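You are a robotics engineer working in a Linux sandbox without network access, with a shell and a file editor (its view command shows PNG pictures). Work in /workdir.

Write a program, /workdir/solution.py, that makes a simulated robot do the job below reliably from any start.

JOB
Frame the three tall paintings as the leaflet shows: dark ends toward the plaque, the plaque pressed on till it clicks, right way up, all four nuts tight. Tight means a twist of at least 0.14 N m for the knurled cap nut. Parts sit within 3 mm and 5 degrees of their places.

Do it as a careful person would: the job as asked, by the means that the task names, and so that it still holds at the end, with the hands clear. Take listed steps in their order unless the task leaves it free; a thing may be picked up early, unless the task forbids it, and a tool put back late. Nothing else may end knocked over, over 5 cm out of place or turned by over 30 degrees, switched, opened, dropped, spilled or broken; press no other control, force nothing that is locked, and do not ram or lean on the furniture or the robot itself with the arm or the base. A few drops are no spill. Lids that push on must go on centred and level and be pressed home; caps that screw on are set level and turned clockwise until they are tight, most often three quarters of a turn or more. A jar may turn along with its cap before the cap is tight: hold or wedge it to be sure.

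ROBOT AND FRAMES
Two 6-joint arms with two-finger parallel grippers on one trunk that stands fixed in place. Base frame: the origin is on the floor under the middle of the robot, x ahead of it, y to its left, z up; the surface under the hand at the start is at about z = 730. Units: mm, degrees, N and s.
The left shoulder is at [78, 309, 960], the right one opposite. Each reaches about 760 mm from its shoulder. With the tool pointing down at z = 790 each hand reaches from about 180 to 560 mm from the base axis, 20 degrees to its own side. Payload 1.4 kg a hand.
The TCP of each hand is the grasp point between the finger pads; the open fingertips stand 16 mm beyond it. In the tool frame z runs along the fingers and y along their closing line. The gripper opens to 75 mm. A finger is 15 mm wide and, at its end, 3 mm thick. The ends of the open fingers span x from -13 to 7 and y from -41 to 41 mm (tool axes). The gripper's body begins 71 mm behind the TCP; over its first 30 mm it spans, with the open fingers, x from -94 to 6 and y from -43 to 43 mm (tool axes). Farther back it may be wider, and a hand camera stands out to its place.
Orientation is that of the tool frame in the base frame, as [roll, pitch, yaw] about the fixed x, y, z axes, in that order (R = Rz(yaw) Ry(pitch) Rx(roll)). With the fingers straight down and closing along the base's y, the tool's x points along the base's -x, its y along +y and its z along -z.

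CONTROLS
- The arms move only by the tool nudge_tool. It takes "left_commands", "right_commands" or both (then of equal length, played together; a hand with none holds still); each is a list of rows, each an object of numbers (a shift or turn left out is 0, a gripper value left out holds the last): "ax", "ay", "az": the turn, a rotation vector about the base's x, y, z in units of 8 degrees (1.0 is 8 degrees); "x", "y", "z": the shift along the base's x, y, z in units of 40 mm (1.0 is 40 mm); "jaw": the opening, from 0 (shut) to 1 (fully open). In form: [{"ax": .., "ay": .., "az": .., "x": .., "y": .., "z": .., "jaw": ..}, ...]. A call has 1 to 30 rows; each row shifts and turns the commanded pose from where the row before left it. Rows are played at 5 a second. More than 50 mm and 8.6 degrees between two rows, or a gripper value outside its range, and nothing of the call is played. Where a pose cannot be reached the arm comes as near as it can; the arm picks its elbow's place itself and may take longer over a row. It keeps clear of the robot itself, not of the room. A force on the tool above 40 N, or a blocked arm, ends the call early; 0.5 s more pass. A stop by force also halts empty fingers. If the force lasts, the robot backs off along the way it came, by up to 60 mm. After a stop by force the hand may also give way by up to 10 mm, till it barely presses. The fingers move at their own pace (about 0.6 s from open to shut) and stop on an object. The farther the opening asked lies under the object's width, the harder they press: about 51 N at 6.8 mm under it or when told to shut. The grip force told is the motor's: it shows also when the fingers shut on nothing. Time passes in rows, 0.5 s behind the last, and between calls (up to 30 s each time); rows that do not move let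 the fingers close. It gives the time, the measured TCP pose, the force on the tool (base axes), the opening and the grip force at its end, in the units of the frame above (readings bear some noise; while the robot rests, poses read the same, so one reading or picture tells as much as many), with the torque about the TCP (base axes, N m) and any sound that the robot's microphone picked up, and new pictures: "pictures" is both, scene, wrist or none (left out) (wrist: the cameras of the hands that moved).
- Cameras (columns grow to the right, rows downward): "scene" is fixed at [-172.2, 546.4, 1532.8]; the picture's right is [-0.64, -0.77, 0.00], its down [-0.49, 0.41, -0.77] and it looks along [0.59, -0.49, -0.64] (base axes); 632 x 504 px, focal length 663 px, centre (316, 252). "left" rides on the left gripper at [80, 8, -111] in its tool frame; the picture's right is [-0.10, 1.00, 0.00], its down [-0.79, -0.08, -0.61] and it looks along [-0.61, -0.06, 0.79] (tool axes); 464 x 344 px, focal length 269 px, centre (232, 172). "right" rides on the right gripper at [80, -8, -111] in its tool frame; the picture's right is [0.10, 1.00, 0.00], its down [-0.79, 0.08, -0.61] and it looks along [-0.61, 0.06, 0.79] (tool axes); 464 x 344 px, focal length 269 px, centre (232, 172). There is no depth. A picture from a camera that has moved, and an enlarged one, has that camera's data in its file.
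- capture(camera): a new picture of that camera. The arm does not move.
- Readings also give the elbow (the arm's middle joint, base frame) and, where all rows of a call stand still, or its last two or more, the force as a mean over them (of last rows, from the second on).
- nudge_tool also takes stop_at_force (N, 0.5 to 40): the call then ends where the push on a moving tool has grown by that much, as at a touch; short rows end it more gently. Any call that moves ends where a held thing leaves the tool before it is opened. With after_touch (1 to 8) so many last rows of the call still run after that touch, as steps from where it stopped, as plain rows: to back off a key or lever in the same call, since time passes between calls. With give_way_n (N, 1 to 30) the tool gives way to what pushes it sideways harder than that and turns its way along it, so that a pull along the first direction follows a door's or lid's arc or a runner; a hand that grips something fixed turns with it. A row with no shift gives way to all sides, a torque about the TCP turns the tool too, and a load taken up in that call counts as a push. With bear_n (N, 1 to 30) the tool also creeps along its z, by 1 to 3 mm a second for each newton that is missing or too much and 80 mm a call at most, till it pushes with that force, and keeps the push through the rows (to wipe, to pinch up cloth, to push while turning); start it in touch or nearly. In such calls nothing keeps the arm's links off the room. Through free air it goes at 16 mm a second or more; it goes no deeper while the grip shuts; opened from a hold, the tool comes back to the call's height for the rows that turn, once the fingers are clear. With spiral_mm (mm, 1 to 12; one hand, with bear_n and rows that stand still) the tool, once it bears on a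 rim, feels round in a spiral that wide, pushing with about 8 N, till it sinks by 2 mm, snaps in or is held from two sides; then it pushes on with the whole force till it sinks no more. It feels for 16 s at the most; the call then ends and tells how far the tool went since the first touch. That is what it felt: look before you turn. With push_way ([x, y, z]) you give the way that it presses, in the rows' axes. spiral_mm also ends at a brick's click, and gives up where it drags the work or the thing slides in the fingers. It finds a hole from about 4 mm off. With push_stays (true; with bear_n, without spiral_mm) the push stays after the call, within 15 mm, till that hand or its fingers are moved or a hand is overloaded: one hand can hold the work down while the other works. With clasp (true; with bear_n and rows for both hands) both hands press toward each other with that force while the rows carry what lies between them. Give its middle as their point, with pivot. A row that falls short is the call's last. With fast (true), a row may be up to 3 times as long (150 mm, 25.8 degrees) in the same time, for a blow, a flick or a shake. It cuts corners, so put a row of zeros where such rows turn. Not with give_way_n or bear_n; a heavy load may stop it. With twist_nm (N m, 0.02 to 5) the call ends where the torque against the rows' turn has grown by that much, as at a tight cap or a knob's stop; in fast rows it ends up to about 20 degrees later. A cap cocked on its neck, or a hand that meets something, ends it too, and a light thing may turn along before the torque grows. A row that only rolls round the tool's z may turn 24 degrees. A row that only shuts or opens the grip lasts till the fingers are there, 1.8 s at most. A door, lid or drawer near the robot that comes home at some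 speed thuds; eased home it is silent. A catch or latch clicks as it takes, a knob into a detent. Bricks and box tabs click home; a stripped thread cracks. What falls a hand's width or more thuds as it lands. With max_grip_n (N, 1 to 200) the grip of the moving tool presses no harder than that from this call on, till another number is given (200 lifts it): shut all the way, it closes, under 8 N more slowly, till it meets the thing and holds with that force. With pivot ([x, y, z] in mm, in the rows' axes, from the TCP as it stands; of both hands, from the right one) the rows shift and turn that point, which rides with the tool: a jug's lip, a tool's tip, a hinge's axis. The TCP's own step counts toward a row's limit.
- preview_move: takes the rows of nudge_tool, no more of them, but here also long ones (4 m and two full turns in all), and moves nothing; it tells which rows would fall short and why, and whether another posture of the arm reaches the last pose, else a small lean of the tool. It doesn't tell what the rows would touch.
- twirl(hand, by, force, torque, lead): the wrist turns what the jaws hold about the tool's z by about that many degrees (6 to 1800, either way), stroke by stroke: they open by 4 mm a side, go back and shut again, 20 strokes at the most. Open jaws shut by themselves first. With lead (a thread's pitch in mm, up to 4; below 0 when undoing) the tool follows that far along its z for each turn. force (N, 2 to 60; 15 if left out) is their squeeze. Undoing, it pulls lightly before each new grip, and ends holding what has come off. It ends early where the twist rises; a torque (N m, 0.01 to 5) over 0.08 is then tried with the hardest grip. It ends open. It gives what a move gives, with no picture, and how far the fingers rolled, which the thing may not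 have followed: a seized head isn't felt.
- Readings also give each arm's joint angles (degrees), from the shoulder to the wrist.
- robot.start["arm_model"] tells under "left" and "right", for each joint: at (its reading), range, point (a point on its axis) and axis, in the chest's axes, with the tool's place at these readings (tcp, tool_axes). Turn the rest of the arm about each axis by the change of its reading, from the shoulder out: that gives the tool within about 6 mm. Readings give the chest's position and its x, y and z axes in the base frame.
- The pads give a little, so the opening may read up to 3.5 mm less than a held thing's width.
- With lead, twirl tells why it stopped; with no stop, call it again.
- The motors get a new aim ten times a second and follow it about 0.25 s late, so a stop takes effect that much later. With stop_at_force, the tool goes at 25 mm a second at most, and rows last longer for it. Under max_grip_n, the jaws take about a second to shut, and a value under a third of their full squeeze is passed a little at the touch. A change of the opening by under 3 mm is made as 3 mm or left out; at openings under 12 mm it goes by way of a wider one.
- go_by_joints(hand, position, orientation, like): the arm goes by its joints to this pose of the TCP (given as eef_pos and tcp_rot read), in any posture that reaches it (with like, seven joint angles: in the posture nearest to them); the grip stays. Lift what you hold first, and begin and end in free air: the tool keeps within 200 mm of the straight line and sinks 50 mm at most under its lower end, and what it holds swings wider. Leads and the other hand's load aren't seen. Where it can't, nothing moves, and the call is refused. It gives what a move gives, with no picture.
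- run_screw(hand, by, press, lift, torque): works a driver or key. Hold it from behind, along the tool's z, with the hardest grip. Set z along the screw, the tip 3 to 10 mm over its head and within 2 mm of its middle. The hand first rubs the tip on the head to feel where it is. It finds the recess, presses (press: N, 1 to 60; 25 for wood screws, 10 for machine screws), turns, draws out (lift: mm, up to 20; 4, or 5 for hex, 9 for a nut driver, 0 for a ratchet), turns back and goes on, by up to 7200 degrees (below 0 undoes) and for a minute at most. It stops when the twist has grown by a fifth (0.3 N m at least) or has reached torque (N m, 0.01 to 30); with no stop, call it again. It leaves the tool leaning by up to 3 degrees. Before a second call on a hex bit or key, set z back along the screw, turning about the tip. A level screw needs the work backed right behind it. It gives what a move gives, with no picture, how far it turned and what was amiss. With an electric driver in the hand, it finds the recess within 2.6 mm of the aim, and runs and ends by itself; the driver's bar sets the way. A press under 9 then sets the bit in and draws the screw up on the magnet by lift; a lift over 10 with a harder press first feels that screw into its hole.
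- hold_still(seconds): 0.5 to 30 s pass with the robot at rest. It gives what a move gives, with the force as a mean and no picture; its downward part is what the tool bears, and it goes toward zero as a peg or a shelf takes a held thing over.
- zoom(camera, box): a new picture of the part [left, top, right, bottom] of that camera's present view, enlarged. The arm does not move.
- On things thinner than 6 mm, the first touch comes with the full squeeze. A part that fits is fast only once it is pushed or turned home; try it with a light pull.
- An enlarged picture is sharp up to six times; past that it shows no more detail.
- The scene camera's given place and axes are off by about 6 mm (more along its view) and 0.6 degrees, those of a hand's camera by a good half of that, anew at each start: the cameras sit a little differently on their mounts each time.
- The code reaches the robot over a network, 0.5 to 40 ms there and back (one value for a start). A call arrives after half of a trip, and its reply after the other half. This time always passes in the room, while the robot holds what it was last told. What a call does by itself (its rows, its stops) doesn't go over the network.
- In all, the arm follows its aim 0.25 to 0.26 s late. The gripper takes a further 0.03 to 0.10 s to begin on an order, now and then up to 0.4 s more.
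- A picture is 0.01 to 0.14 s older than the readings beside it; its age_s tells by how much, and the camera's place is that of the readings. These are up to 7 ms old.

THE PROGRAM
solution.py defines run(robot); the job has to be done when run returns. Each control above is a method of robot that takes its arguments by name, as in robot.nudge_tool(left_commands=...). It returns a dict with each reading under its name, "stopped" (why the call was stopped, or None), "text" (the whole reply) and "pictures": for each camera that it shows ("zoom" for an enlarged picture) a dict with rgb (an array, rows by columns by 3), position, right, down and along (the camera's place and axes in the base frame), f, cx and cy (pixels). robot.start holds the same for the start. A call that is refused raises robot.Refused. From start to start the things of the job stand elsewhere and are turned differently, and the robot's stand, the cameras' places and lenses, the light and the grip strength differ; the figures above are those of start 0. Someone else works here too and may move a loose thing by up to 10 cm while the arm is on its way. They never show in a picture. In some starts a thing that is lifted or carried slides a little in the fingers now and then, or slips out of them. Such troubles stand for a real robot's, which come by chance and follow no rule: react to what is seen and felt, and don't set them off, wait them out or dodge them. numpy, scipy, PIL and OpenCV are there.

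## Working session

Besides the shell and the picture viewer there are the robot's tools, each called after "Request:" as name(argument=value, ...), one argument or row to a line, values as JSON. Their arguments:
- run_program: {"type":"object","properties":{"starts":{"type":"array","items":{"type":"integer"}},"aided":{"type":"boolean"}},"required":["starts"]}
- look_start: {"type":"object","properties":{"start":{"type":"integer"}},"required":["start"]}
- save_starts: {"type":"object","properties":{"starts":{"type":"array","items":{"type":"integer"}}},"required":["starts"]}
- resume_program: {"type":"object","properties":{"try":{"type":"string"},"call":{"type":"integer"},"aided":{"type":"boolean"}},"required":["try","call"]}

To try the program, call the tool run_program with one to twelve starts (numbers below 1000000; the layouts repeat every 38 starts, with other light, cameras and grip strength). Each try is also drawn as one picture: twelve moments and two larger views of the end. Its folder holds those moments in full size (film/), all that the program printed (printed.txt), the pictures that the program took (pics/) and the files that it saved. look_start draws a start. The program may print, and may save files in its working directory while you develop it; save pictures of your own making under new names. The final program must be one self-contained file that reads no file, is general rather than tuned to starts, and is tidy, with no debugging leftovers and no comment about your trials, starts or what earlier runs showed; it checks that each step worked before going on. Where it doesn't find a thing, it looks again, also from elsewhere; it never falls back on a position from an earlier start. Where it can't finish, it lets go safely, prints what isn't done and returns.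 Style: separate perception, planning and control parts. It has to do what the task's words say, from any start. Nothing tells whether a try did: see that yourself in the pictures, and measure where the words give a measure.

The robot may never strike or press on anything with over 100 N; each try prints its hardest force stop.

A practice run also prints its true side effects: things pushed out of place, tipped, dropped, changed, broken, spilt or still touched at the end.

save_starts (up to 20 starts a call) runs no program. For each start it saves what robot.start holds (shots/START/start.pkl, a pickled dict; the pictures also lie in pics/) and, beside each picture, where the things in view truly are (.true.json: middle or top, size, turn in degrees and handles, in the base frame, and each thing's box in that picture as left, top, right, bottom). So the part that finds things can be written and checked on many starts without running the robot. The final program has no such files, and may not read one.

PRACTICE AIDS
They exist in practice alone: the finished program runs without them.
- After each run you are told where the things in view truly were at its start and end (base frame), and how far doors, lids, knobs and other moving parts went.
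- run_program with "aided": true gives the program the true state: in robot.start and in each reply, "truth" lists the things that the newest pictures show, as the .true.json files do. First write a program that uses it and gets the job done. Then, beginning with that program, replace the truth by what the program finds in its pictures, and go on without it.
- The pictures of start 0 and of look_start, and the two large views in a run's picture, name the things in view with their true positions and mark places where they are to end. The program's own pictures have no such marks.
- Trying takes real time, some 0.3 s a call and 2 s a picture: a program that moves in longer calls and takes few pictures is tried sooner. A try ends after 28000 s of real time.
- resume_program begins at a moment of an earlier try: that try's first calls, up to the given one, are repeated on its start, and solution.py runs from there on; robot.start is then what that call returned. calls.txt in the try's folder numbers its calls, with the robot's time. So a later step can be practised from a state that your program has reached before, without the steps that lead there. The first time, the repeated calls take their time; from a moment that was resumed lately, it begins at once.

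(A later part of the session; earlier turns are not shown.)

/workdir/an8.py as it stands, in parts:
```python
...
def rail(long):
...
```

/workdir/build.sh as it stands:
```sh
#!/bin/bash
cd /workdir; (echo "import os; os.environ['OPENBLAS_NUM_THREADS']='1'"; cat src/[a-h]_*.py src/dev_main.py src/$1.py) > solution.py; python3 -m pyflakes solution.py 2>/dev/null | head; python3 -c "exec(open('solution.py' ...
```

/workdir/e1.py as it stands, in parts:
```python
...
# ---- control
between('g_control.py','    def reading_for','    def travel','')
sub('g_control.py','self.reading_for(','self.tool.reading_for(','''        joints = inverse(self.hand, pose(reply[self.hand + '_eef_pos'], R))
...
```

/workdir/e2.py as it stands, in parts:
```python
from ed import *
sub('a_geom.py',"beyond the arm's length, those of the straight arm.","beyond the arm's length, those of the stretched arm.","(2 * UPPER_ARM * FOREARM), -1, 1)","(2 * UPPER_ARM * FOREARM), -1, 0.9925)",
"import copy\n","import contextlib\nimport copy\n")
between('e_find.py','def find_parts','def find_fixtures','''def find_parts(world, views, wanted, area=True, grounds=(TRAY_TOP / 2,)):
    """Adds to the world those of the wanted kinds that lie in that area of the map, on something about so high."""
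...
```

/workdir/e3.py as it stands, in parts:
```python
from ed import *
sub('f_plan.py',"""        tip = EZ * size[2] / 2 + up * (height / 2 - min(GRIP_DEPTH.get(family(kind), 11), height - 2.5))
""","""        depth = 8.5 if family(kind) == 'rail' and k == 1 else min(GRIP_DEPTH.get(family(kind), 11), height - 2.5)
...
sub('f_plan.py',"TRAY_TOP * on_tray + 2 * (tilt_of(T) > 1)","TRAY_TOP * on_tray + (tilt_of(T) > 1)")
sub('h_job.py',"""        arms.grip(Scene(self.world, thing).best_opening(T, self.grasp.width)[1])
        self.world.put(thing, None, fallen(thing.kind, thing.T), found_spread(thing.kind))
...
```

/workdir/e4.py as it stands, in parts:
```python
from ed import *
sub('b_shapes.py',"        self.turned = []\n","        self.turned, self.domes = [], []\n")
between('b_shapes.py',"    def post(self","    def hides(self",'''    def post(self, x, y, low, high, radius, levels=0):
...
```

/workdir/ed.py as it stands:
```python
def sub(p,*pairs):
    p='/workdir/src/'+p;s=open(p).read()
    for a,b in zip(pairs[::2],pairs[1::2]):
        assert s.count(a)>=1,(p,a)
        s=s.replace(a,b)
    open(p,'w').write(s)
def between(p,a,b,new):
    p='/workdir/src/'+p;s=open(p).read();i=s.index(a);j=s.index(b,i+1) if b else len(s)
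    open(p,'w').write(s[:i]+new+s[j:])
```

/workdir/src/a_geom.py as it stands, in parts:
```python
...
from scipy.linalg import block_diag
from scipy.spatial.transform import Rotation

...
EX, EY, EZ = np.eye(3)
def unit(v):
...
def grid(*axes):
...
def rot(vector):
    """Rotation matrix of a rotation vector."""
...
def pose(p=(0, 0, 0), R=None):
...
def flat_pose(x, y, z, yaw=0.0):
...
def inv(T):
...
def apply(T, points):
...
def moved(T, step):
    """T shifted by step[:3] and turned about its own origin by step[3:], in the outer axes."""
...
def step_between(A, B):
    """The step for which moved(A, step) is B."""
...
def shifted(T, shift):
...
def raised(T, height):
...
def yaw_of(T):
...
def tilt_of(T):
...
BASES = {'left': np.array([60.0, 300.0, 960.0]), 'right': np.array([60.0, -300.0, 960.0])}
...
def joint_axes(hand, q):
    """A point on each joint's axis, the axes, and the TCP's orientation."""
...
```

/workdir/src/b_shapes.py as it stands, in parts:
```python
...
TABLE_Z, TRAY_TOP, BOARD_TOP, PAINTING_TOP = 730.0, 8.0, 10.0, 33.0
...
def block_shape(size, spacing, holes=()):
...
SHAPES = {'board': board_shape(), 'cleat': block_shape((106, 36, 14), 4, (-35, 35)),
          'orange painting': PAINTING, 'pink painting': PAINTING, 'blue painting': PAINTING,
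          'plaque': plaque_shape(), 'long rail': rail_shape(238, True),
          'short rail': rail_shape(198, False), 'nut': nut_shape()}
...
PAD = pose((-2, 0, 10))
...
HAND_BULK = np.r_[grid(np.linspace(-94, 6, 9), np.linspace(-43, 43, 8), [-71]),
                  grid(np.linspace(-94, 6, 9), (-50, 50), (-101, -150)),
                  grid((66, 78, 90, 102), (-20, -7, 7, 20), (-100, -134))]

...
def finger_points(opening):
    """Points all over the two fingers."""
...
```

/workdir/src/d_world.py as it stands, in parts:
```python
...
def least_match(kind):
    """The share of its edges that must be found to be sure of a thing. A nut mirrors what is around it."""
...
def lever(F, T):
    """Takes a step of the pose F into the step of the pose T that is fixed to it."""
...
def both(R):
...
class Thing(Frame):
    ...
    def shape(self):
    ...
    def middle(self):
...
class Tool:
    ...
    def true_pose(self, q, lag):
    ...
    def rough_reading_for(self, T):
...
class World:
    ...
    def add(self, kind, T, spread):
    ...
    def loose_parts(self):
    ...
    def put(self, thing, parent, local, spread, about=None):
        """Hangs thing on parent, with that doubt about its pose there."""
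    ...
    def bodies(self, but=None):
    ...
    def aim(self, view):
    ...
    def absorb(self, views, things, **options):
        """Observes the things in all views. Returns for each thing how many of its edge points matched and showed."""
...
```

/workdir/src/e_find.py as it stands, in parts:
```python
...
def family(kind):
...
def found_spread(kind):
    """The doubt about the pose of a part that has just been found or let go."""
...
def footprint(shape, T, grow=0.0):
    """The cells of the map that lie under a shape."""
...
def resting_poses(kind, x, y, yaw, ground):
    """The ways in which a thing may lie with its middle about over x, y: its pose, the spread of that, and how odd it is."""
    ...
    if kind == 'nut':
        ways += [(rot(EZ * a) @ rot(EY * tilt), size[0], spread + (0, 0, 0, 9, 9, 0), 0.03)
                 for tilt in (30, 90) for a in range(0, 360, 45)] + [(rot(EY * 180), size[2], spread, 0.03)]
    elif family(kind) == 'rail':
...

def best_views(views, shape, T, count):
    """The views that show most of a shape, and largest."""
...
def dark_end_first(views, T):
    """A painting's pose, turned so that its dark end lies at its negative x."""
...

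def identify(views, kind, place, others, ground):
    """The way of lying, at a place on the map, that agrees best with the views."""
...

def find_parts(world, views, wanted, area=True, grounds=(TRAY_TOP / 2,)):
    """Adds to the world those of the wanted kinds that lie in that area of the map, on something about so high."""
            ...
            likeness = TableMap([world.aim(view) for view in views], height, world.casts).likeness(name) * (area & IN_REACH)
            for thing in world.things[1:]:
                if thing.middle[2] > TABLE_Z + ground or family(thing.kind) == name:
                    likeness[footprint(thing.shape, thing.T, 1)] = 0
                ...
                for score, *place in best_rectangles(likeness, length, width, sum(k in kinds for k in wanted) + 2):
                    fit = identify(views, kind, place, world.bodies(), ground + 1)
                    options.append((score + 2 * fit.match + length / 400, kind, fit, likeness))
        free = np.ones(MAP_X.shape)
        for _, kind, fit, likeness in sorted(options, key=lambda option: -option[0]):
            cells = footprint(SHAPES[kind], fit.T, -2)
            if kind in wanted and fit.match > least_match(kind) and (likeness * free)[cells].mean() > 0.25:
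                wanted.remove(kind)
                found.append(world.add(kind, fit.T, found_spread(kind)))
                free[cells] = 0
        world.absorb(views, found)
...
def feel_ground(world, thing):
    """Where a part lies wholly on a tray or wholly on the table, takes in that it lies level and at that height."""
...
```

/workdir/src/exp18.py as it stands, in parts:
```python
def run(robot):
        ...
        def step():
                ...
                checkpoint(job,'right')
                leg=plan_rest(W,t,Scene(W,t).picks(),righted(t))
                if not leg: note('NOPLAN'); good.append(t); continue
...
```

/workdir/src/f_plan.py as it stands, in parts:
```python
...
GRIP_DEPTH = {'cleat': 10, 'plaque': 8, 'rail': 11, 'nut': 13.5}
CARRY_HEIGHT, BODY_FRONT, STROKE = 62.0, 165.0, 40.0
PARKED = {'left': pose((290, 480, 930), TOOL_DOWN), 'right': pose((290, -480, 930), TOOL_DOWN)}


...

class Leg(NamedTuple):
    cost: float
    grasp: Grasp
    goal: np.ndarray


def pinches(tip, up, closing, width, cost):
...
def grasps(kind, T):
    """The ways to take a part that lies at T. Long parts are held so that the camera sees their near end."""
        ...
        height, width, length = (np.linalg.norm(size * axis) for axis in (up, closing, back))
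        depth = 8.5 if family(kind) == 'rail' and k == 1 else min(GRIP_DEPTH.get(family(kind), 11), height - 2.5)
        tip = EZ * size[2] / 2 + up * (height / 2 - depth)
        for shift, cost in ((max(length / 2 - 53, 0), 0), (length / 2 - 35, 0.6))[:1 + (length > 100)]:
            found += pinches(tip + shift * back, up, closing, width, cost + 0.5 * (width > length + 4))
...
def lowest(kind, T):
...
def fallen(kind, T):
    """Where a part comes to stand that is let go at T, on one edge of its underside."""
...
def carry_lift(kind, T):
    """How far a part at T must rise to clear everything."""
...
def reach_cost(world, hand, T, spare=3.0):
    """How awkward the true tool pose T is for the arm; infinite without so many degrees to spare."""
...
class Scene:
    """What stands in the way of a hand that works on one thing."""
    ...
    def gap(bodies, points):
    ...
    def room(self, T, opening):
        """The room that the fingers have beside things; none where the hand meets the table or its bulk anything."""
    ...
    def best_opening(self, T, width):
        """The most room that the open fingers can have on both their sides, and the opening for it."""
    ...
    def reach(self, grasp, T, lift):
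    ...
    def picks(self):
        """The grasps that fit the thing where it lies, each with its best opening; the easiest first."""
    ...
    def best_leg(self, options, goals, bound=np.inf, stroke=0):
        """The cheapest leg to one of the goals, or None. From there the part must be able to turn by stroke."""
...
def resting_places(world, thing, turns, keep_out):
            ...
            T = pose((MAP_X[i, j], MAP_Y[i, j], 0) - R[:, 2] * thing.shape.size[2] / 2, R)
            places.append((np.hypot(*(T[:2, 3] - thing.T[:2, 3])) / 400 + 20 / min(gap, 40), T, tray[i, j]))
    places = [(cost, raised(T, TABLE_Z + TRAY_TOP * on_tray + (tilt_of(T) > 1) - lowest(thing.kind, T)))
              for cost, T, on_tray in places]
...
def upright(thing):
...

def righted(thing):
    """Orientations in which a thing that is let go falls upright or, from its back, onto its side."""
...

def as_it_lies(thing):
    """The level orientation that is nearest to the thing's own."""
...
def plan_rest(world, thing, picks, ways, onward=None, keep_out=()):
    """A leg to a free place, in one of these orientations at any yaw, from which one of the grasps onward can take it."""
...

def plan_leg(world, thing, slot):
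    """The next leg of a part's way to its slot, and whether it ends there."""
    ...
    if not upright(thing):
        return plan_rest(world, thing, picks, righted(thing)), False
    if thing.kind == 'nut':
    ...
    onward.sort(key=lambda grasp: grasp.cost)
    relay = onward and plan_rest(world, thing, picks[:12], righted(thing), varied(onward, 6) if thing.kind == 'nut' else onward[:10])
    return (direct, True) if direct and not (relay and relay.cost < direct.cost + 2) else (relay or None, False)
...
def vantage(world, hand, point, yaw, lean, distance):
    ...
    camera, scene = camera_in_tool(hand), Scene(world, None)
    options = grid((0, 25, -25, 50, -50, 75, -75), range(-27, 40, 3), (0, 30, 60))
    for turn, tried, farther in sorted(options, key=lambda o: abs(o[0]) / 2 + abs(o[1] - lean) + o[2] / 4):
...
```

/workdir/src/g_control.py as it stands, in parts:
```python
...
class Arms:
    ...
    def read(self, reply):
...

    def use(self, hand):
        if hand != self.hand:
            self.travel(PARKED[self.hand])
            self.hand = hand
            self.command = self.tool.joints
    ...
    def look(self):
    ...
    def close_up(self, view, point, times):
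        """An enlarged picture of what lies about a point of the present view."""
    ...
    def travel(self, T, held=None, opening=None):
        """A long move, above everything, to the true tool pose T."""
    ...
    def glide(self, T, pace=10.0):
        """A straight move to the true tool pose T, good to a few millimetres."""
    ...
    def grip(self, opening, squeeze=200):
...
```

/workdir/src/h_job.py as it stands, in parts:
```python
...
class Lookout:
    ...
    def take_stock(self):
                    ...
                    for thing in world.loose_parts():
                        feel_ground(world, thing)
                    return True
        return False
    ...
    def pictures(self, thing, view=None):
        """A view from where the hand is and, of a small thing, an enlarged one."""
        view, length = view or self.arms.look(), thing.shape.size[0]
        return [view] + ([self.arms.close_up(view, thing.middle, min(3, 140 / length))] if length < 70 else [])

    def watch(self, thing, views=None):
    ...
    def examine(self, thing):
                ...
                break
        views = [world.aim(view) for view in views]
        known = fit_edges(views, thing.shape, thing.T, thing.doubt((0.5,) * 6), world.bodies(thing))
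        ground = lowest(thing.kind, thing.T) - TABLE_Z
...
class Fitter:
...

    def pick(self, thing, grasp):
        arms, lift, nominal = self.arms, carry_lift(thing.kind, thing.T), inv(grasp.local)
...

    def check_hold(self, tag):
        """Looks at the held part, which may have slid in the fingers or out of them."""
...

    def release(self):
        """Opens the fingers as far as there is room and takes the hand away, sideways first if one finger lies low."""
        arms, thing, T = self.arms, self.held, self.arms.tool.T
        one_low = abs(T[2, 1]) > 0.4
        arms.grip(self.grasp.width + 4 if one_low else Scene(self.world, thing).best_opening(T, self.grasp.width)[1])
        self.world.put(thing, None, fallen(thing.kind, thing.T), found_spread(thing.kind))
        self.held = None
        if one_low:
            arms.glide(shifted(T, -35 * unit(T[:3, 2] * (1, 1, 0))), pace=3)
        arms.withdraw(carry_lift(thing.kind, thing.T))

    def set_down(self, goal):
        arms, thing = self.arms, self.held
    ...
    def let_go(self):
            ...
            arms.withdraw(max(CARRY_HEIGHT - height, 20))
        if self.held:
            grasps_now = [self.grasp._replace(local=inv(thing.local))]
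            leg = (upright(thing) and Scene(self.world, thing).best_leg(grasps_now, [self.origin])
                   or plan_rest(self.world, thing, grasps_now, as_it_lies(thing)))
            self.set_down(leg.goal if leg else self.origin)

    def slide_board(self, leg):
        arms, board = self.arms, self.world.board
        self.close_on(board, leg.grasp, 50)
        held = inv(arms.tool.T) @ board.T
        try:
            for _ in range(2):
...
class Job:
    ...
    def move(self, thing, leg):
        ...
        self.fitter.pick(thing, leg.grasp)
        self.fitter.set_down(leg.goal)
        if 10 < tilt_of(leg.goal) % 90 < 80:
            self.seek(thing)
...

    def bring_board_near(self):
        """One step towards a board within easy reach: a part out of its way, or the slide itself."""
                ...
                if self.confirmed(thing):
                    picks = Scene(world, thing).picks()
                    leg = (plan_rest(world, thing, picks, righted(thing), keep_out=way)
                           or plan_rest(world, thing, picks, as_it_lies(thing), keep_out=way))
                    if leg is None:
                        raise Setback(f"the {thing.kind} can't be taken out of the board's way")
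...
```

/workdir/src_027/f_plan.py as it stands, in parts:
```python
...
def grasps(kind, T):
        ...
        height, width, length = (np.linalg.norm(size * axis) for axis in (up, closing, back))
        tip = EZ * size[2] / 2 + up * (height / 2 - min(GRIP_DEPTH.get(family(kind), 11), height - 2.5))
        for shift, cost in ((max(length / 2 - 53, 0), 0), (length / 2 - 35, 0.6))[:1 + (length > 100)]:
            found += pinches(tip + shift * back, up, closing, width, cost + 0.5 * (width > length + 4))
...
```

```bash
cd /workdir && cat > e5.py <<'E'
from ed import *
# ---- shapes / reach
sub('b_shapes.py',"grid((66, 78, 90, 102), (-20, -7, 7, 20), (-100, -134))]","grid((66, 78, 90, 102), (-20, -7, 7, 20), (-100, -134)), [(-44, 0, -240)]]")
# ---- finder
between('e_find.py',"def identify","def find_parts",'''def agreement(views, kind, T, others):
    """How well a part at about T matches the views, which may disagree a little among themselves."""
    cov = spread_about_middle(kind, T, (0.7, 0.7, 0.7) + (1.5, 1.5, 0.1) if kind == 'nut' else (0.7, 0.7, 0.7, 0.5, 0.3, 0.3))
    fits = [fit_edges([view], SHAPES[kind], T, cov, others) for view in views]
    return sum(fit.match * fit.count for fit in fits) / max(sum(fit.count for fit in fits), 20)


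def identify(views, kind, place, others, ground):
    """The way of lying, at a place on the map, that agrees best with the views: its match and its pose."""
    ways = resting_poses(kind, *place, ground)
    chosen = best_views(views, SHAPES[kind], ways[0][0], 4)
    fits = [(fit_edges(chosen, SHAPES[kind], T, spread_about_middle(kind, T, spread), others), oddness) for T, spread, oddness in ways]
    fits.sort(key=lambda way: way[1] - way[0].match)
    match, T = max(((agreement(chosen, kind, fit.T, others) - oddness, fit.T) for fit, oddness in fits[:4]), key=lambda way: way[0])
    return match, dark_end_first(views, T) if kind.endswith('painting') else T


''')
sub('e_find.py',"def best_views(",'''def spread_about_middle(kind, T, spread):
    G = lever(pose(apply(T, EZ * SHAPES[kind].size[2] / 2)), T) @ both(T[:3, :3])
    return G @ np.diag(np.square(spread)) @ G.T


def best_views(''')
sub('e_find.py',"""                    fit = identify(views, kind, place, world.bodies(), ground + 1)
                    options.append((score + 2 * fit.match + length / 400, kind, fit, likeness))
""","""                    match, T = identify(views, kind, place, world.bodies(), ground + 1)
                    options += [(score + 2 * match + length / 400, kind, T, likeness)] * (match > least_match(kind))
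""")
sub('e_find.py',"""        for _, kind, fit, likeness in sorted(options, key=lambda option: -option[0]):
            cells = footprint(SHAPES[kind], fit.T, -2)
            if kind in wanted and fit.match > least_match(kind) and (likeness * free)[cells].mean() > 0.25:
                wanted.remove(kind)
                found.append(world.add(kind, fit.T, found_spread(kind)))
""","""        for _, kind, T, likeness in sorted(options, key=lambda option: -option[0]):
            cells = footprint(SHAPES[kind], T, -2)
            if kind in wanted and (likeness * free)[cells].mean() > 0.25:
                wanted.remove(kind)
                found.append(world.add(kind, T, found_spread(kind)))
""")
sub('e_find.py',"""            for thing in world.things[1:]:
                if thing.middle[2]""","""            if ground > TRAY_TOP:
                likeness *= np.any([footprint(thing.shape, thing.T, 15) for thing in world.things if thing.kind != 'nut'], axis=0)
            for thing in world.things[1:]:
                if thing.middle[2]""")
sub('e_find.py',"spread + (0, 0, 0, 9, 9, 0), 0.03)","spread + (0, 0, 0, 9, 9, 0), 0.02)")
sub('e_find.py',"[(rot(EY * 180), size[2], spread, 0.03)]","[(rot(EY * 180), size[2], spread, 0.06)]")
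sub('h_job.py',"min(3, 140 / length))]","2.2)]")
sub('h_job.py',"""        view, length = view or self.arms.look(), thing.shape.size[0]
        return [view] + ([self.arms.close_up(view, thing.middle, 2.2)] if length < 70 else [])
""","""        view = view or self.arms.look()
        return [view] + ([self.arms.close_up(view, thing.middle, 2.2)] if thing.shape.size[0] < 70 else [])
""")
between('h_job.py',"        views = [world.aim(view) for view in views]\n        known","        feel_ground(world, thing)\n        if thing.kind == 'plaque'",'''        views, others = [world.aim(view) for view in views], world.bodies(thing)
        known = agreement(views, thing.kind, thing.T, others)
        match, T = identify(views, thing.kind, (*thing.middle[:2], yaw_of(thing.T)), others, lowest(thing.kind, thing.T) - TABLE_Z)
        note('examine', thing.kind, thing.middle, tilt_of(thing.T), len(views), known, match, tilt_of(T), T[:3, 3])
        if match > known + 0.02:
            world.put(thing, None, T, found_spread(thing.kind))
            world.absorb(views, [thing])
        if views and max(known, match) < least_match(thing.kind):
            return False
''')
# ---- planner
sub('f_plan.py',"""        depth = 8.5 if family(kind) == 'rail' and k == 1 else min(GRIP_DEPTH.get(family(kind), 11), height - 2.5)
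        tip = EZ * size[2] / 2 + up * (height / 2 - depth)
""","""        tip = EZ * size[2] / 2 + up * (height / 2 - min(GRIP_DEPTH.get(family(kind), 11), height - 2.5))
""")
sub('f_plan.py',"""    grasp: Grasp
    goal: np.ndarray
""","""    grasp: Grasp
    goal: np.ndarray
    taker: Grasp = None
""")
sub('f_plan.py',"class Leg(NamedTuple):\n",'class Leg(NamedTuple):\n    """A grasp and where it brings the part; there the other hand may take it over."""\n')
between('f_plan.py',"def righted(","def as_it_lies",'''def righted(nut):
    """Orientations in which a nut that is let go falls upright or, from its back, onto its side."""
    R, tilt = nut.T[:3, :3], tilt_of(nut.T)
    if tilt > 135:
        return [R @ rot(axis * turn) for axis in (EX, EY) for turn in (55, -55)]
    return [rot(unit(np.cross(R[:, 2], EZ)) * (tilt - left)) @ R for left in (0, 25, 36) if left < tilt]


''')
sub('f_plan.py',"def plan_leg(",'''def hands_apart(world, still, moving):
    """Whether an arm keeps off another, still one. Each is given as its hand and the true tool poses that it passes."""
    def outline(hand, poses):
        joints = [joint_axes(hand, world.tools[hand].rough_reading_for(T))[0] for T in poses]
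        return (np.concatenate([np.linspace(points[2:4], points[3:5], 5).reshape(-1, 3) for points in joints]),
                np.concatenate([apply(T, np.r_[finger_points(45.0)[::3], HAND_BULK]) for T in poses]))

    gaps = [[cdist(a, b).min() for a in outline(*still)] for b in outline(*moving)]
    return (np.array(gaps) > [(120, 75), (75, 22)]).all()


def from_parking(world, hand, T):
    """The true tool poses on a hand's way between its parking place and T."""
    tool = world.tools[hand]
    return [tool.true_pose(q, np.zeros(6)) for q in np.linspace(tool.reading_for(PARKED[hand]), tool.reading_for(T), 16)]


def plan_handover(world, rail, picks):
    """A leg that holds a rail in the air, a quarter turn nearer to upright, for the other hand to take its other end."""
    scene, legs, back = Scene(world, rail), [], pose(-BACK_OFF * EZ)
    for x, y, yaw in grid((360, 400, 440, 480), (-80, 0, 80), range(0, 360, 20)):
        T = flat_pose(x, y, MEETING_HEIGHT, yaw) @ pose(R=rot(EX * 90 * (tilt_of(rail.T) > 135)))
        corners = apply(T, rail.shape.corners())
        if Scene.gap(scene.ground, corners) < 25 or corners[:, 0].min() < BODY_FRONT + 30:
            continue
        givers = [grasp._replace(cost=cost) for grasp in picks[:12] for tool in [T @ grasp.local]
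                  for cost in [grasp.cost + reach_cost(world, grasp.hand, tool) + reach_cost(world, grasp.hand, tool @ back)] if cost < np.inf]
        for taker in grasps(rail.kind, T) if givers else ():
            cost = taker.cost + scene.reach(taker, T, HANDOVER_LIFT)
            legs += [Leg(cost + giver.cost, giver, T, taker._replace(opening=taker.width + 14)) for giver in givers
                     if cost < np.inf and giver.hand != taker.hand and giver.local[0, 3] * taker.local[0, 3] < 0]
    for leg in sorted(legs, key=lambda leg: leg.cost)[:400]:
        giver, taker = leg.grasp.hand, leg.taker.hand
        gives, takes = leg.goal @ leg.grasp.local, leg.goal @ leg.taker.local
        if (min(scene.room(gives, 45.0), scene.room(takes, 45.0)) > 10
                and hands_apart(world, (giver, [gives]), (taker, from_parking(world, taker, raised(takes, HANDOVER_LIFT)) + [takes]))
                and hands_apart(world, (taker, [takes]), (giver, from_parking(world, giver, gives @ back)))):
            return leg
    return None


def plan_righting(world, thing, picks):
    """A leg that brings a part nearer to upright or, failing that, lays it where that can be done."""
    onward = None
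    if thing.kind == 'nut':
        leg = plan_rest(world, thing, picks, righted(thing))
        onward = [grasp for grasp in grasps('nut', thing.T) if grasp.local[2, 0] > 0 and grasp.local[2, 2] < -0.3]
    else:
        leg = plan_handover(world, thing, picks)
    return leg or plan_rest(world, thing, picks, as_it_lies(thing), onward)


def plan_leg(''')
sub('f_plan.py',"        return plan_rest(world, thing, picks, righted(thing)), False","        return plan_righting(world, thing, picks), False")
sub('f_plan.py',"picks[:12], righted(thing), varied","picks[:12], as_it_lies(thing), varied")
sub('f_plan.py',"CARRY_HEIGHT, BODY_FRONT, STROKE = 62.0, 165.0, 40.0\n","CARRY_HEIGHT, BODY_FRONT, STROKE = 62.0, 165.0, 40.0\nMEETING_HEIGHT, HANDOVER_LIFT, BACK_OFF = 840.0, 60.0, 45.0\n")
sub('f_plan.py',"range(-27, 40, 3), (0, 30, 60))","range(-27, 58, 4), (0, 30, 60, 100))")
sub('f_plan.py',"TRAY_TOP * on_tray + (tilt_of(T) > 1)","TRAY_TOP * on_tray")
sub('a_geom.py',"from scipy.spatial.transform","from scipy.spatial.distance import cdist\nfrom scipy.spatial.transform")
# ---- control
sub('g_control.py',"""    def use(self, hand):
        if hand != self.hand:
            self.travel(PARKED[self.hand])
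""","""    def use(self, hand, park=True):
        if hand != self.hand:
            if park:
                self.travel(PARKED[self.hand])
""")
between('h_job.py',"    def pick(self","    def check_hold",'''    def hold(self, thing, grasp):
        """Takes in that the thing now rides with the hand, squared up between the fingers."""
        tool, nominal = self.arms.tool, inv(grasp.local)
        step = step_between(nominal, inv(tool.T) @ thing.T) * (1, 0, 1, 0, 1, 0)
        self.world.put(thing, tool, moved(nominal, step), (0.7, 0.25, 0.45, 0.5, 0.7, 0.4), PAD)
        self.held, self.grasp = thing, grasp

    def pick(self, thing, grasp):
        lift = carry_lift(thing.kind, thing.T)
        self.close_on(thing, grasp, lift)
        self.origin = thing.T
        self.hold(thing, grasp)
        self.arms.withdraw(lift)
        self.check_hold('lifted')

    def hand_over(self, meeting, grasp):
        """Holds the part still in the air, and has the other hand take it."""
        arms, thing, giver = self.arms, self.held, self.arms.hand
        arms.travel(meeting @ inv(thing.local), thing)
        self.check_hold('rest')
        arms.use(grasp.hand, park=False)
        try:
            self.close_on(thing, grasp, HANDOVER_LIFT)
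        except Setback:
            arms.glide(raised(meeting @ grasp.local, HANDOVER_LIFT))
            arms.use(giver)
            raise
        self.hold(thing, grasp)
        arms.use(giver, park=False)
        try:
            arms.grip(45)
            arms.glide(arms.tool.T @ pose(-BACK_OFF * EZ))
        finally:
            arms.use(grasp.hand)
        self.check_hold('rest')

''')
between('h_job.py',"    def release(self)","    def set_down",'''    def release(self):
        """Opens the fingers as far as there is room and lifts the hand."""
        arms, thing = self.arms, self.held
        arms.grip(Scene(self.world, thing).best_opening(arms.tool.T, self.grasp.width)[1])
        self.world.put(thing, None, fallen(thing.kind, thing.T), found_spread(thing.kind))
        self.held = None
        arms.withdraw(carry_lift(thing.kind, thing.T))

''')
between('h_job.py',"        if self.held:\n            grasps_now","    def slide_board",'''        if self.held:
            self.put_aside()

    def put_aside(self):
        """Sets the held part down where it came from or, if the hand can't do that, in a free place."""
        world, thing = self.world, self.held
        grasp = [self.grasp._replace(local=inv(thing.local))]
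        leg = Scene(world, thing).best_leg(grasp, [self.origin]) or plan_rest(world, thing, grasp, as_it_lies(thing))
        self.set_down(leg.goal if leg else self.origin)

''')
between('h_job.py',"        self.fitter.set_down(leg.goal)\n        if 10","    def bring_board_near",'''        if leg.taker:
            self.fitter.hand_over(leg.goal, leg.taker)
            self.fitter.put_aside()
        else:
            self.fitter.set_down(leg.goal)
        self.lookout.watch(thing)

''')
sub('h_job.py',"""                    picks = Scene(world, thing).picks()
                    leg = (plan_rest(world, thing, picks, righted(thing), keep_out=way)
                           or plan_rest(world, thing, picks, as_it_lies(thing), keep_out=way))
""","""                    leg = plan_rest(world, thing, Scene(world, thing).picks(), as_it_lies(thing), keep_out=way)
""")
sub('exp18.py',"leg=plan_rest(W,t,Scene(W,t).picks(),righted(t))","leg=plan_righting(W,t,Scene(W,t).picks())")
E
python3 e5.py && ./build.sh exp18 && cat > an55.py <<'E'
exec(open('lib41.py').read())
import sys
note=lambda *a:None
for a in sys.argv[1:]:
    for ck in sorted(glob.glob(f'runs/028_start{a}/ck_*'),key=lambda c:int(c.split('_')[-1][:-4]))[1:]:
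        W=restore(ck).world;W.fixtures={k:(block_shape(sh.size,1000),T) for k,(sh,T) in W.fixtures.items()}
        for t in W.loose_parts():
            if upright(t) or (t.kind=='nut')!=(a in('0','18','29','32','1','19')):continue
            t0=time.time();P=Scene(W,t).picks();leg=plan_righting(W,t,P)
            print(ck[9:],t.kind,t.middle.round(),round(tilt_of(t.T)),len(P),end=' ')
            if leg: print(leg.grasp.hand,round(leg.cost,1),leg.goal[:3,3].round(),round(yaw_of(leg.goal)),round(tilt_of(leg.goal)),'tool z',(leg.goal@leg.grasp.local)[:3,2].round(1),leg.taker and (leg.goal@leg.taker.local)[:3,2].round(1),end=' ')
            print(round(time.time()-t0,1))
E
python3 an55.py 9 10 14 34 0 18 29 32 1 19
```

```text
start9/ck_110.pkl long rail [422. 352. 739.] 90 9 left 1.6 [440. -80. 840.] 180 0 tool z [-0. -1.  0.] [ 0.1 -0.  -1. ] 0.4
start10/ck_110.pkl long rail [404. 449. 739.] 90 13 left 0.6 [440. -80. 840.] 0 0 tool z [ 0. -1.  0.] [ 0.  0. -1.] 0.6
start10/ck_222.pkl long rail [351.   7. 742.] 180 28 left 1.1 [440. -80. 840.] 0 90 tool z [ 0. -1.  0.] [ 0. -0. -1.] 0.6
start10/ck_293.pkl long rail [286.  37. 739.] 90 31 right 0.9 [294.  38. 739.] 83 90 tool z [ 0.   0.1 -1. ] None 1.0
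start10/ck_363.pkl long rail [301. -27. 739.] 90 31 right 1.0 [310.   6. 739.] 82 90 tool z [ 0.   0.1 -1. ] None 1.0
start14/ck_122.pkl short rail [366. 155. 739.] 90 33 left 2.2 [480. -80. 840.] 180 0 tool z [-0. -1.  0.] [ 0.1 -0.  -1. ] 0.6
start14/ck_237.pkl short rail [388.  29. 742.] 86 28 right 1.2 [480.  80. 840.] 160 0 tool z [0.1 1.  0. ] [ 0.1 -0.  -1. ] 0.7
start14/ck_304.pkl short rail [386.  27. 739.] 90 27 right 1.2 [480.  80. 840.] 160 0 tool z [0.1 1.  0. ] [ 0.1 -0.  -1. ] 0.7
start14/ck_372.pkl short rail [385.  26. 739.] 90 27 right 1.2 [480.  80. 840.] 160 0 tool z [0.1 1.  0. ] [ 0.1 -0.  -1. ] 0.7
start34/ck_109.pkl long rail [551. 379. 739.] 90 12 left 0.8 [480. -80. 840.] 0 0 tool z [ 0. -1.  0.] [ 0.1  0.  -1. ] 0.5
start34/ck_252.pkl long rail [406. -70. 738.] 90 28 right 0.7 [480.  80. 840.] 180 0 tool z [0. 1. 0.] [ 0.1 -0.  -1. ] 0.7
start0/ck_142.pkl nut [283. 125. 738.] 92 4 right 2.4 [312.  64. 747.] -98 90 tool z [ 0.  0. -1.] None 2.1
start18/ck_152.pkl nut [371. 284. 739.] 90 6 left 2.3 [363. 157. 735.] -99 36 tool z [-0.1 -0.5 -0.9] None 0.2
start29/ck_190.pkl nut [279. 249. 739.] 90 2 left 2.6 [313. 208. 747.] -72 90 tool z [-0.  0. -1.] None 1.1
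start32/ck_154.pkl nut [321. 337. 740.] 90 4 left 1.7 [328. 196. 735.] 64 36 tool z [ 0.3  0.6 -0.8] None 0.3
start1/ck_147.pkl nut [290. 208. 742.] 26 2 left 1.2 [268. 154. 734.] -106 25 tool z [-0. -0. -1.] None 0.1
start19/ck_153.pkl nut [227. 122. 742.] 31 1 left 6.2 [266.  69. 742.] 133 25 tool z [-0.   0.4 -0.9] None 0.1
```

```bash
cd /workdir && cat > e6.py <<'E'
from ed import *
sub('f_plan.py',"""        for taker in grasps(rail.kind, T) if givers else ():
""","""        takers = grasps(rail.kind, T) if givers else []
        for taker in takers + [grasp._replace(cost=grasp.cost + 1, local=shifted(grasp.local, -2 * grasp.local[0, 3] * EX)) for grasp in takers]:
""")
sub('f_plan.py',"/ 400 + 20 / min(gap, 40), T,","/ 400 + 20 / min(gap, 40) + tilt_of(T) / 25, T,")
between('f_plan.py',"    onward = None\n    if thing.kind == 'nut':","def plan_leg(",'''    if thing.kind != 'nut':
        return plan_handover(world, thing, picks)
    onward = [grasp for grasp in grasps('nut', thing.T) if grasp.local[2, 0] > 0 and grasp.local[2, 2] < -0.3]
    return plan_rest(world, thing, picks, righted(thing)) or plan_rest(world, thing, picks, as_it_lies(thing), onward)


''')
E
python3 e6.py && ./build.sh exp18 && cat > an56.py <<'E'
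exec(open('lib41.py').read())
note=lambda *a:None
for ck in ('10/ck_293','14/ck_237'):
    W=restore(f'runs/028_start{ck}.pkl').world;W.fixtures={k:(block_shape(sh.size,1000),T) for k,(sh,T) in W.fixtures.items()}
    t=[t for t in W.loose_parts() if 'rail' in t.kind and not upright(t)][0]
    for hand in BASES:
        for chir in (1,-1):
            P=[g for g in grasps(t.kind,t.T) if g.hand==hand and g.local[2,1]*chir>0 and abs(g.local[0,2])<.01 and g.cost<.3];t0=time.time()
            leg=plan_handover(W,t,P);print(t.kind,hand,chir,len(P),end=' ')
            if leg: print(round(leg.cost,1),leg.goal[:3,3].round(),round(yaw_of(leg.goal)),'tool z',(leg.goal@leg.grasp.local)[:3,2].round(1),(leg.goal@leg.taker.local)[:3,[0,2]].T.round(1).tolist(),end=' ')
            print(round(time.time()-t0,1))
E
python3 an56.py; python3 an55.py 0 1 19 29
```

```text
long rail left 1 1 0.3 [440. -80. 840.] 180 tool z [-0. -1.  0.] [[-1.0, 0.0, 0.0], [0.0, 0.0, -1.0]] 0.1
long rail left -1 1 2.7 [480. -80. 840.] 180 tool z [-0. -1.  0.] [[-0.9, 0.0, -0.4], [0.4, -0.0, -0.9]] 0.1
long rail right 1 1 0.1
long rail right -1 1 5.0 [480.  80. 840.] -100 tool z [ 1.  -0.2  0. ] [[-0.2, -0.9, 0.3], [-0.1, -0.3, -0.9]] 0.1
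short rail left 1 1 1.3 [480. -80. 840.] 0 tool z [ 0. -1.  0.] [[-1.0, 0.0, -0.1], [0.1, 0.0, -1.0]] 0.1
short rail left -1 1 3.0 [480. -80. 840.] 0 tool z [ 0. -1.  0.] [[-0.9, 0.0, -0.4], [0.4, 0.0, -0.9]] 0.1
short rail right 1 1 2.5 [480.  80. 840.] 180 tool z [0. 1. 0.] [[-0.9, 0.0, -0.4], [0.4, -0.0, -0.9]] 0.1
short rail right -1 1 1.0 [480.  80. 840.] 180 tool z [0. 1. 0.] [[-1.0, 0.0, -0.1], [0.1, -0.0, -1.0]] 0.1
start0/ck_142.pkl nut [283. 125. 738.] 92 4 right 6.0 [312.  64. 747.] -98 90 tool z [ 0.  0. -1.] None 2.3
start1/ck_147.pkl nut [290. 208. 742.] 26 2 left 2.2 [268. 154. 734.] -106 25 tool z [-0. -0. -1.] None 0.3
start19/ck_153.pkl nut [227. 122. 742.] 31 1 left 7.2 [266.  69. 742.] 133 25 tool z [-0.   0.4 -0.9] None 0.2
start29/ck_190.pkl nut [279. 249. 739.] 90 2 left 6.2 [313. 208. 747.] -72 90 tool z [-0.  0. -1.] None 1.2
```

```bash
cd /workdir && python3 - <<'E'
from ed import *
sub('f_plan.py',"grid((360, 400, 440, 480), (-80, 0, 80), range(0, 360, 20))","grid(range(320, 500, 40), range(-160, 161, 80), range(0, 360, 20))")
E
./build.sh exp18 && python3 an56.py
```

```text
long rail left 1 1 0.1 [ 440. -160.  840.] 180 tool z [-0. -1.  0.] [[-1.0, 0.0, 0.0], [0.0, 0.0, -1.0]] 0.3
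long rail left -1 1 1.5 [ 440. -160.  840.] 180 tool z [-0. -1.  0.] [[-1.0, 0.0, -0.3], [0.3, -0.0, -1.0]] 0.3
long rail right 1 1 2.2 [480. 160. 840.] 0 tool z [0. 1. 0.] [[-0.9, 0.0, -0.4], [0.4, 0.0, -0.9]] 0.2
long rail right -1 1 0.2 [440. 160. 840.] 0 tool z [0. 1. 0.] [[-1.0, 0.0, -0.1], [0.1, 0.0, -1.0]] 0.2
short rail left 1 1 0.8 [ 480. -160.  840.] 0 tool z [ 0. -1.  0.] [[-1.0, 0.0, -0.1], [0.1, 0.0, -1.0]] 0.3
short rail left -1 1 1.6 [ 480. -160.  840.] 0 tool z [ 0. -1.  0.] [[-1.0, 0.0, -0.3], [0.3, 0.0, -1.0]] 0.2
short rail right 1 1 1.2 [440. 160. 840.] 180 tool z [0. 1. 0.] [[-1.0, 0.0, -0.1], [0.1, -0.0, -1.0]] 0.3
short rail right -1 1 0.7 [480. 160. 840.] 100 tool z [1.  0.2 0. ] [[-0.2, 1.0, -0.1], [0.0, -0.1, -1.0]] 0.5
```

```bash
cd /workdir && sed -i 's/tries=4/tries=5/' src/exp18.py && ./build.sh exp18
```

```text
(no output)
```

Request:
run_program(
  starts=[0,29,9,14,34],
)

```text
start 0: the program ran to its end; ended at 323 s after 257 calls; force stops 0; side effects: none; picture: runs/029_start0/film.png
truly, at the start (base frame, mm): frame back board middle [431.0, -132.0, 752.0], turned -97.0 degrees; mounting cleat middle [363.0, -321.0, 745.0], turned -74.0 degrees; tall orange painting middle [500.0, -410.0, 746.0], turned -90.0 degrees; mounting cleat middle [352.0, -384.0, 745.0], turned -90.0 degrees; tall pink painting middle [500.0, -492.0, 746.0], turned -90.0 degrees; mounting cleat middle [352.0, -450.0, 745.0], turned -90.0 degrees; tall blue painting middle [500.0, -328.0, 746.0], turned -90.0 degrees; long frame rail middle [440.0, 267.0, 750.0], turned -4.0 degrees; short frame rail middle [433.0, 171.0, 750.0], turned -4.0 degrees; long frame rail middle [437.0, 219.0, 750.0], turned -4.0 degrees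; short frame rail middle [430.0, 124.0, 750.0], turned -4.0 degrees; title plaque middle [352.0, -508.0, 745.0], turned 0.0 degrees; knurled cap nut middle [284.0, 129.0, 739.0], turned 74.0 degrees; knurled cap nut middle [399.0, 69.0, 746.0], turned -94.0 degrees; knurled cap nut middle [453.0, 65.0, 746.0], turned -94.0 degrees; knurled cap nut middle [506.0, 36.0, 746.0], turned 78.0 degrees
truly, at the end (base frame, mm): frame back board middle [431.0, -132.0, 752.0], turned -97.0 degrees; mounting cleat middle [363.0, -321.0, 745.0], turned -74.0 degrees; tall orange painting middle [500.0, -410.0, 746.0], turned -90.0 degrees; mounting cleat middle [352.0, -384.0, 745.0], turned -90.0 degrees; tall pink painting middle [500.0, -492.0, 746.0], turned -90.0 degrees; mounting cleat middle [352.0, -450.0, 745.0], turned -90.0 degrees; tall blue painting middle [500.0, -328.0, 746.0], turned -90.0 degrees; long frame rail middle [440.0, 267.0, 750.0], turned -4.0 degrees; long frame rail middle [437.0, 219.0, 750.0], turned -4.0 degrees; short frame rail middle [430.0, 124.0, 750.0], turned -4.0 degrees; title plaque middle [352.0, -508.0, 745.0], turned 0.0 degrees; knurled cap nut middle [312.0, 73.0, 746.0], turned -81.0 degrees; knurled cap nut middle [399.0, 69.0, 746.0], turned -94.0 degrees; canvas board middle [430.0, -410.0, 734.0], turned -90.0 degrees; frame rail board middle [433.0, 161.0, 734.0], turned -94.0 degrees; red tea towel middle [677.0, -565.0, 748.0], its own corners [[714.0, -529.0, 731.0], [626.0, -496.0, 754.0], [590.0, -537.0, 733.0], [682.0, -694.0, 731.0]], 33% lying open

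start 29: the program ran to its end; ended at 322 s after 255 calls; force stops 0; side effects: none; picture: runs/029_start29/film.png
truly, at the start (base frame, mm): frame back board middle [392.0, 3.0, 752.0], turned -170.0 degrees; mounting cleat middle [352.0, -168.0, 745.0], turned -90.0 degrees; tall orange painting middle [500.0, -260.0, 746.0], turned -90.0 degrees; mounting cleat middle [352.0, -234.0, 745.0], turned -90.0 degrees; tall pink painting middle [485.0, -360.0, 746.0], turned -78.0 degrees; mounting cleat middle [352.0, -300.0, 745.0], turned -90.0 degrees; tall blue painting middle [500.0, -178.0, 746.0], turned -90.0 degrees; long frame rail middle [356.0, 442.0, 747.0], turned 172.0 degrees; short frame rail middle [427.0, 309.0, 750.0], turned -2.0 degrees; long frame rail middle [429.0, 357.0, 750.0], turned -2.0 degrees; short frame rail middle [434.0, 250.0, 750.0], turned 170.0 degrees; title plaque middle [352.0, -358.0, 745.0], turned 0.0 degrees; knurled cap nut middle [279.0, 245.0, 739.0], turned -99.0 degrees; knurled cap nut middle [397.0, 205.0, 746.0], turned -92.0 degrees; knurled cap nut middle [451.0, 203.0, 746.0], turned -92.0 degrees; knurled cap nut middle [505.0, 202.0, 746.0], turned -92.0 degrees
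truly, at the end (base frame, mm): frame back board middle [392.0, 3.0, 752.0], turned -170.0 degrees; mounting cleat middle [352.0, -168.0, 745.0], turned -90.0 degrees; tall orange painting middle [500.0, -260.0, 746.0], turned -90.0 degrees; mounting cleat middle [352.0, -234.0, 745.0], turned -90.0 degrees; tall pink painting middle [485.0, -360.0, 746.0], turned -78.0 degrees; mounting cleat middle [352.0, -300.0, 745.0], turned -90.0 degrees; tall blue painting middle [500.0, -178.0, 746.0], turned -90.0 degrees; long frame rail middle [356.0, 442.0, 747.0], turned 172.0 degrees; short frame rail middle [434.0, 250.0, 750.0], turned 170.0 degrees; title plaque middle [352.0, -358.0, 745.0], turned 0.0 degrees; knurled cap nut middle [312.0, 211.0, 746.0], turned 178.0 degrees; knurled cap nut middle [397.0, 205.0, 746.0], turned -92.0 degrees; frame rail board middle [427.0, 299.0, 734.0], turned -92.0 degrees; canvas board middle [430.0, -260.0, 734.0], turned -90.0 degrees; red tea towel middle [678.0, -415.0, 748.0], its own corners [[714.0, -379.0, 731.0], [626.0, -345.0, 754.0], [590.0, -387.0, 733.0], [682.0, -544.0, 731.0]], 33% lying open

start 9: the program ran to its end; ended at 292 s after 219 calls; force stops 0; side effects: none; picture: runs/029_start9/film.png
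truly, at the start (base frame, mm): frame back board middle [489.0, -106.0, 752.0], turned 177.0 degrees; mounting cleat middle [402.0, -268.0, 745.0], turned -90.0 degrees; tall orange painting middle [550.0, -360.0, 746.0], turned -90.0 degrees; mounting cleat middle [402.0, -334.0, 745.0], turned -90.0 degrees; tall pink painting middle [550.0, -442.0, 746.0], turned -90.0 degrees; mounting cleat middle [402.0, -400.0, 745.0], turned -90.0 degrees; tall blue painting middle [550.0, -278.0, 746.0], turned -90.0 degrees; long frame rail middle [418.0, 357.0, 739.0], turned -174.0 degrees; short frame rail middle [480.0, 215.0, 750.0], turned 0.0 degrees; long frame rail middle [480.0, 263.0, 750.0], turned 0.0 degrees; short frame rail middle [524.0, 161.0, 750.0], turned -174.0 degrees; title plaque middle [345.0, -462.0, 745.0], turned 67.0 degrees; knurled cap nut middle [354.0, 94.0, 746.0], turned 153.0 degrees; knurled cap nut middle [453.0, 110.0, 746.0], turned -90.0 degrees; knurled cap nut middle [494.0, 109.0, 746.0], turned -78.0 degrees; knurled cap nut middle [561.0, 110.0, 746.0], turned -90.0 degrees
truly, at the end (base frame, mm): frame back board middle [489.0, -106.0, 752.0], turned 177.0 degrees; mounting cleat middle [402.0, -268.0, 745.0], turned -90.0 degrees; tall orange painting middle [550.0, -360.0, 746.0], turned -90.0 degrees; mounting cleat middle [402.0, -334.0, 745.0], turned -90.0 degrees; tall pink painting middle [550.0, -442.0, 746.0], turned -90.0 degrees; mounting cleat middle [402.0, -400.0, 745.0], turned -90.0 degrees; tall blue painting middle [550.0, -278.0, 746.0], turned -90.0 degrees; long frame rail middle [319.0, -85.0, 742.0], turned 91.0 degrees; title plaque middle [345.0, -462.0, 745.0], turned 67.0 degrees; knurled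 cap nut middle [354.0, 94.0, 746.0], turned 153.0 degrees; knurled cap nut middle [453.0, 110.0, 746.0], turned -90.0 degrees; canvas board middle [480.0, -360.0, 734.0], turned -90.0 degrees; frame rail board middle [480.0, 205.0, 734.0], turned -90.0 degrees

start 14: the program ran to its end; ended at 317 s after 233 calls; force stops 0; side effects: none; picture: runs/029_start14/film.png
truly, at the start (base frame, mm): frame back board middle [552.0, -42.0, 752.0], turned -88.0 degrees; mounting cleat middle [452.0, -218.0, 745.0], turned -90.0 degrees; tall orange painting middle [600.0, -310.0, 746.0], turned -90.0 degrees; mounting cleat middle [452.0, -284.0, 745.0], turned -90.0 degrees; tall pink painting middle [582.0, -388.0, 746.0], turned -79.0 degrees; mounting cleat middle [452.0, -350.0, 745.0], turned -90.0 degrees; tall blue painting middle [600.0, -228.0, 746.0], turned -90.0 degrees; long frame rail middle [505.0, 394.0, 748.0], turned 163.0 degrees; short frame rail middle [371.0, 154.0, 739.0], turned -95.0 degrees; long frame rail middle [533.0, 309.0, 750.0], turned -3.0 degrees; short frame rail middle [529.0, 213.0, 750.0], turned -3.0 degrees; title plaque middle [452.0, -408.0, 745.0], turned 0.0 degrees; knurled cap nut middle [445.0, 160.0, 746.0], turned -93.0 degrees; knurled cap nut middle [497.0, 178.0, 746.0], turned -107.0 degrees; knurled cap nut middle [553.0, 155.0, 746.0], turned -93.0 degrees; knurled cap nut middle [578.0, 251.0, 746.0], turned 175.0 degrees
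truly, at the end (base frame, mm): frame back board middle [552.0, -42.0, 752.0], turned -88.0 degrees; mounting cleat middle [452.0, -218.0, 745.0], turned -90.0 degrees; tall orange painting middle [600.0, -310.0, 746.0], turned -90.0 degrees; mounting cleat middle [452.0, -284.0, 745.0], turned -90.0 degrees; tall pink painting middle [582.0, -388.0, 746.0], turned -79.0 degrees; mounting cleat middle [452.0, -350.0, 745.0], turned -90.0 degrees; tall blue painting middle [600.0, -228.0, 746.0], turned -90.0 degrees; long frame rail middle [505.0, 394.0, 748.0], turned 163.0 degrees; short frame rail middle [395.0, -58.0, 742.0], turned 89.0 degrees; long frame rail middle [533.0, 309.0, 750.0], turned -3.0 degrees; short frame rail middle [529.0, 213.0, 750.0], turned -3.0 degrees; title plaque middle [452.0, -408.0, 745.0], turned 0.0 degrees; knurled cap nut middle [445.0, 160.0, 746.0], turned -93.0 degrees; knurled cap nut middle [497.0, 178.0, 746.0], turned -107.0 degrees; knurled cap nut middle [553.0, 155.0, 746.0], turned -93.0 degrees; knurled cap nut middle [578.0, 251.0, 746.0], turned 175.0 degrees

start 34: the program ran to its end; ended at 288 s after 219 calls; force stops 0; side effects: none; picture: runs/029_start34/film.png
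truly, at the start (base frame, mm): frame back board middle [571.0, -79.0, 752.0], turned -87.0 degrees; mounting cleat middle [450.0, -267.0, 745.0], turned -88.0 degrees; tall orange painting middle [601.0, -355.0, 746.0], turned -88.0 degrees; mounting cleat middle [452.0, -333.0, 745.0], turned -88.0 degrees; tall pink painting middle [603.0, -437.0, 746.0], turned -88.0 degrees; mounting cleat middle [454.0, -399.0, 745.0], turned -88.0 degrees; tall blue painting middle [599.0, -273.0, 746.0], turned -88.0 degrees; long frame rail middle [558.0, 368.0, 739.0], turned -4.0 degrees; short frame rail middle [530.0, 215.0, 750.0], turned 0.0 degrees; long frame rail middle [530.0, 263.0, 750.0], turned 0.0 degrees; short frame rail middle [530.0, 167.0, 750.0], turned 0.0 degrees; title plaque middle [455.0, -457.0, 745.0], turned 2.0 degrees; knurled cap nut middle [399.0, 101.0, 746.0], turned 14.0 degrees; knurled cap nut middle [505.0, 87.0, 746.0], turned -105.0 degrees; knurled cap nut middle [543.0, 78.0, 746.0], turned 163.0 degrees; knurled cap nut middle [611.0, 110.0, 746.0], turned -90.0 degrees
truly, at the end (base frame, mm): frame back board middle [571.0, -79.0, 752.0], turned -87.0 degrees; mounting cleat middle [450.0, -267.0, 745.0], turned -88.0 degrees; tall orange painting middle [601.0, -355.0, 746.0], turned -88.0 degrees; mounting cleat middle [452.0, -333.0, 745.0], turned -88.0 degrees; tall pink painting middle [603.0, -437.0, 746.0], turned -88.0 degrees; mounting cleat middle [454.0, -399.0, 745.0], turned -88.0 degrees; tall blue painting middle [599.0, -273.0, 746.0], turned -88.0 degrees; long frame rail middle [410.0, -81.0, 742.0], turned -91.0 degrees; short frame rail middle [530.0, 215.0, 750.0], turned 0.0 degrees; long frame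 rail middle [530.0, 263.0, 750.0], turned 0.0 degrees; short frame rail middle [530.0, 167.0, 750.0], turned 0.0 degrees; title plaque middle [455.0, -457.0, 745.0], turned 2.0 degrees; knurled cap nut middle [399.0, 101.0, 746.0], turned 14.0 degrees; knurled cap nut middle [505.0, 87.0, 746.0], turned -105.0 degrees; knurled cap nut middle [543.0, 78.0, 746.0], turned 163.0 degrees; knurled cap nut middle [611.0, 110.0, 746.0], turned -90.0 degrees
```

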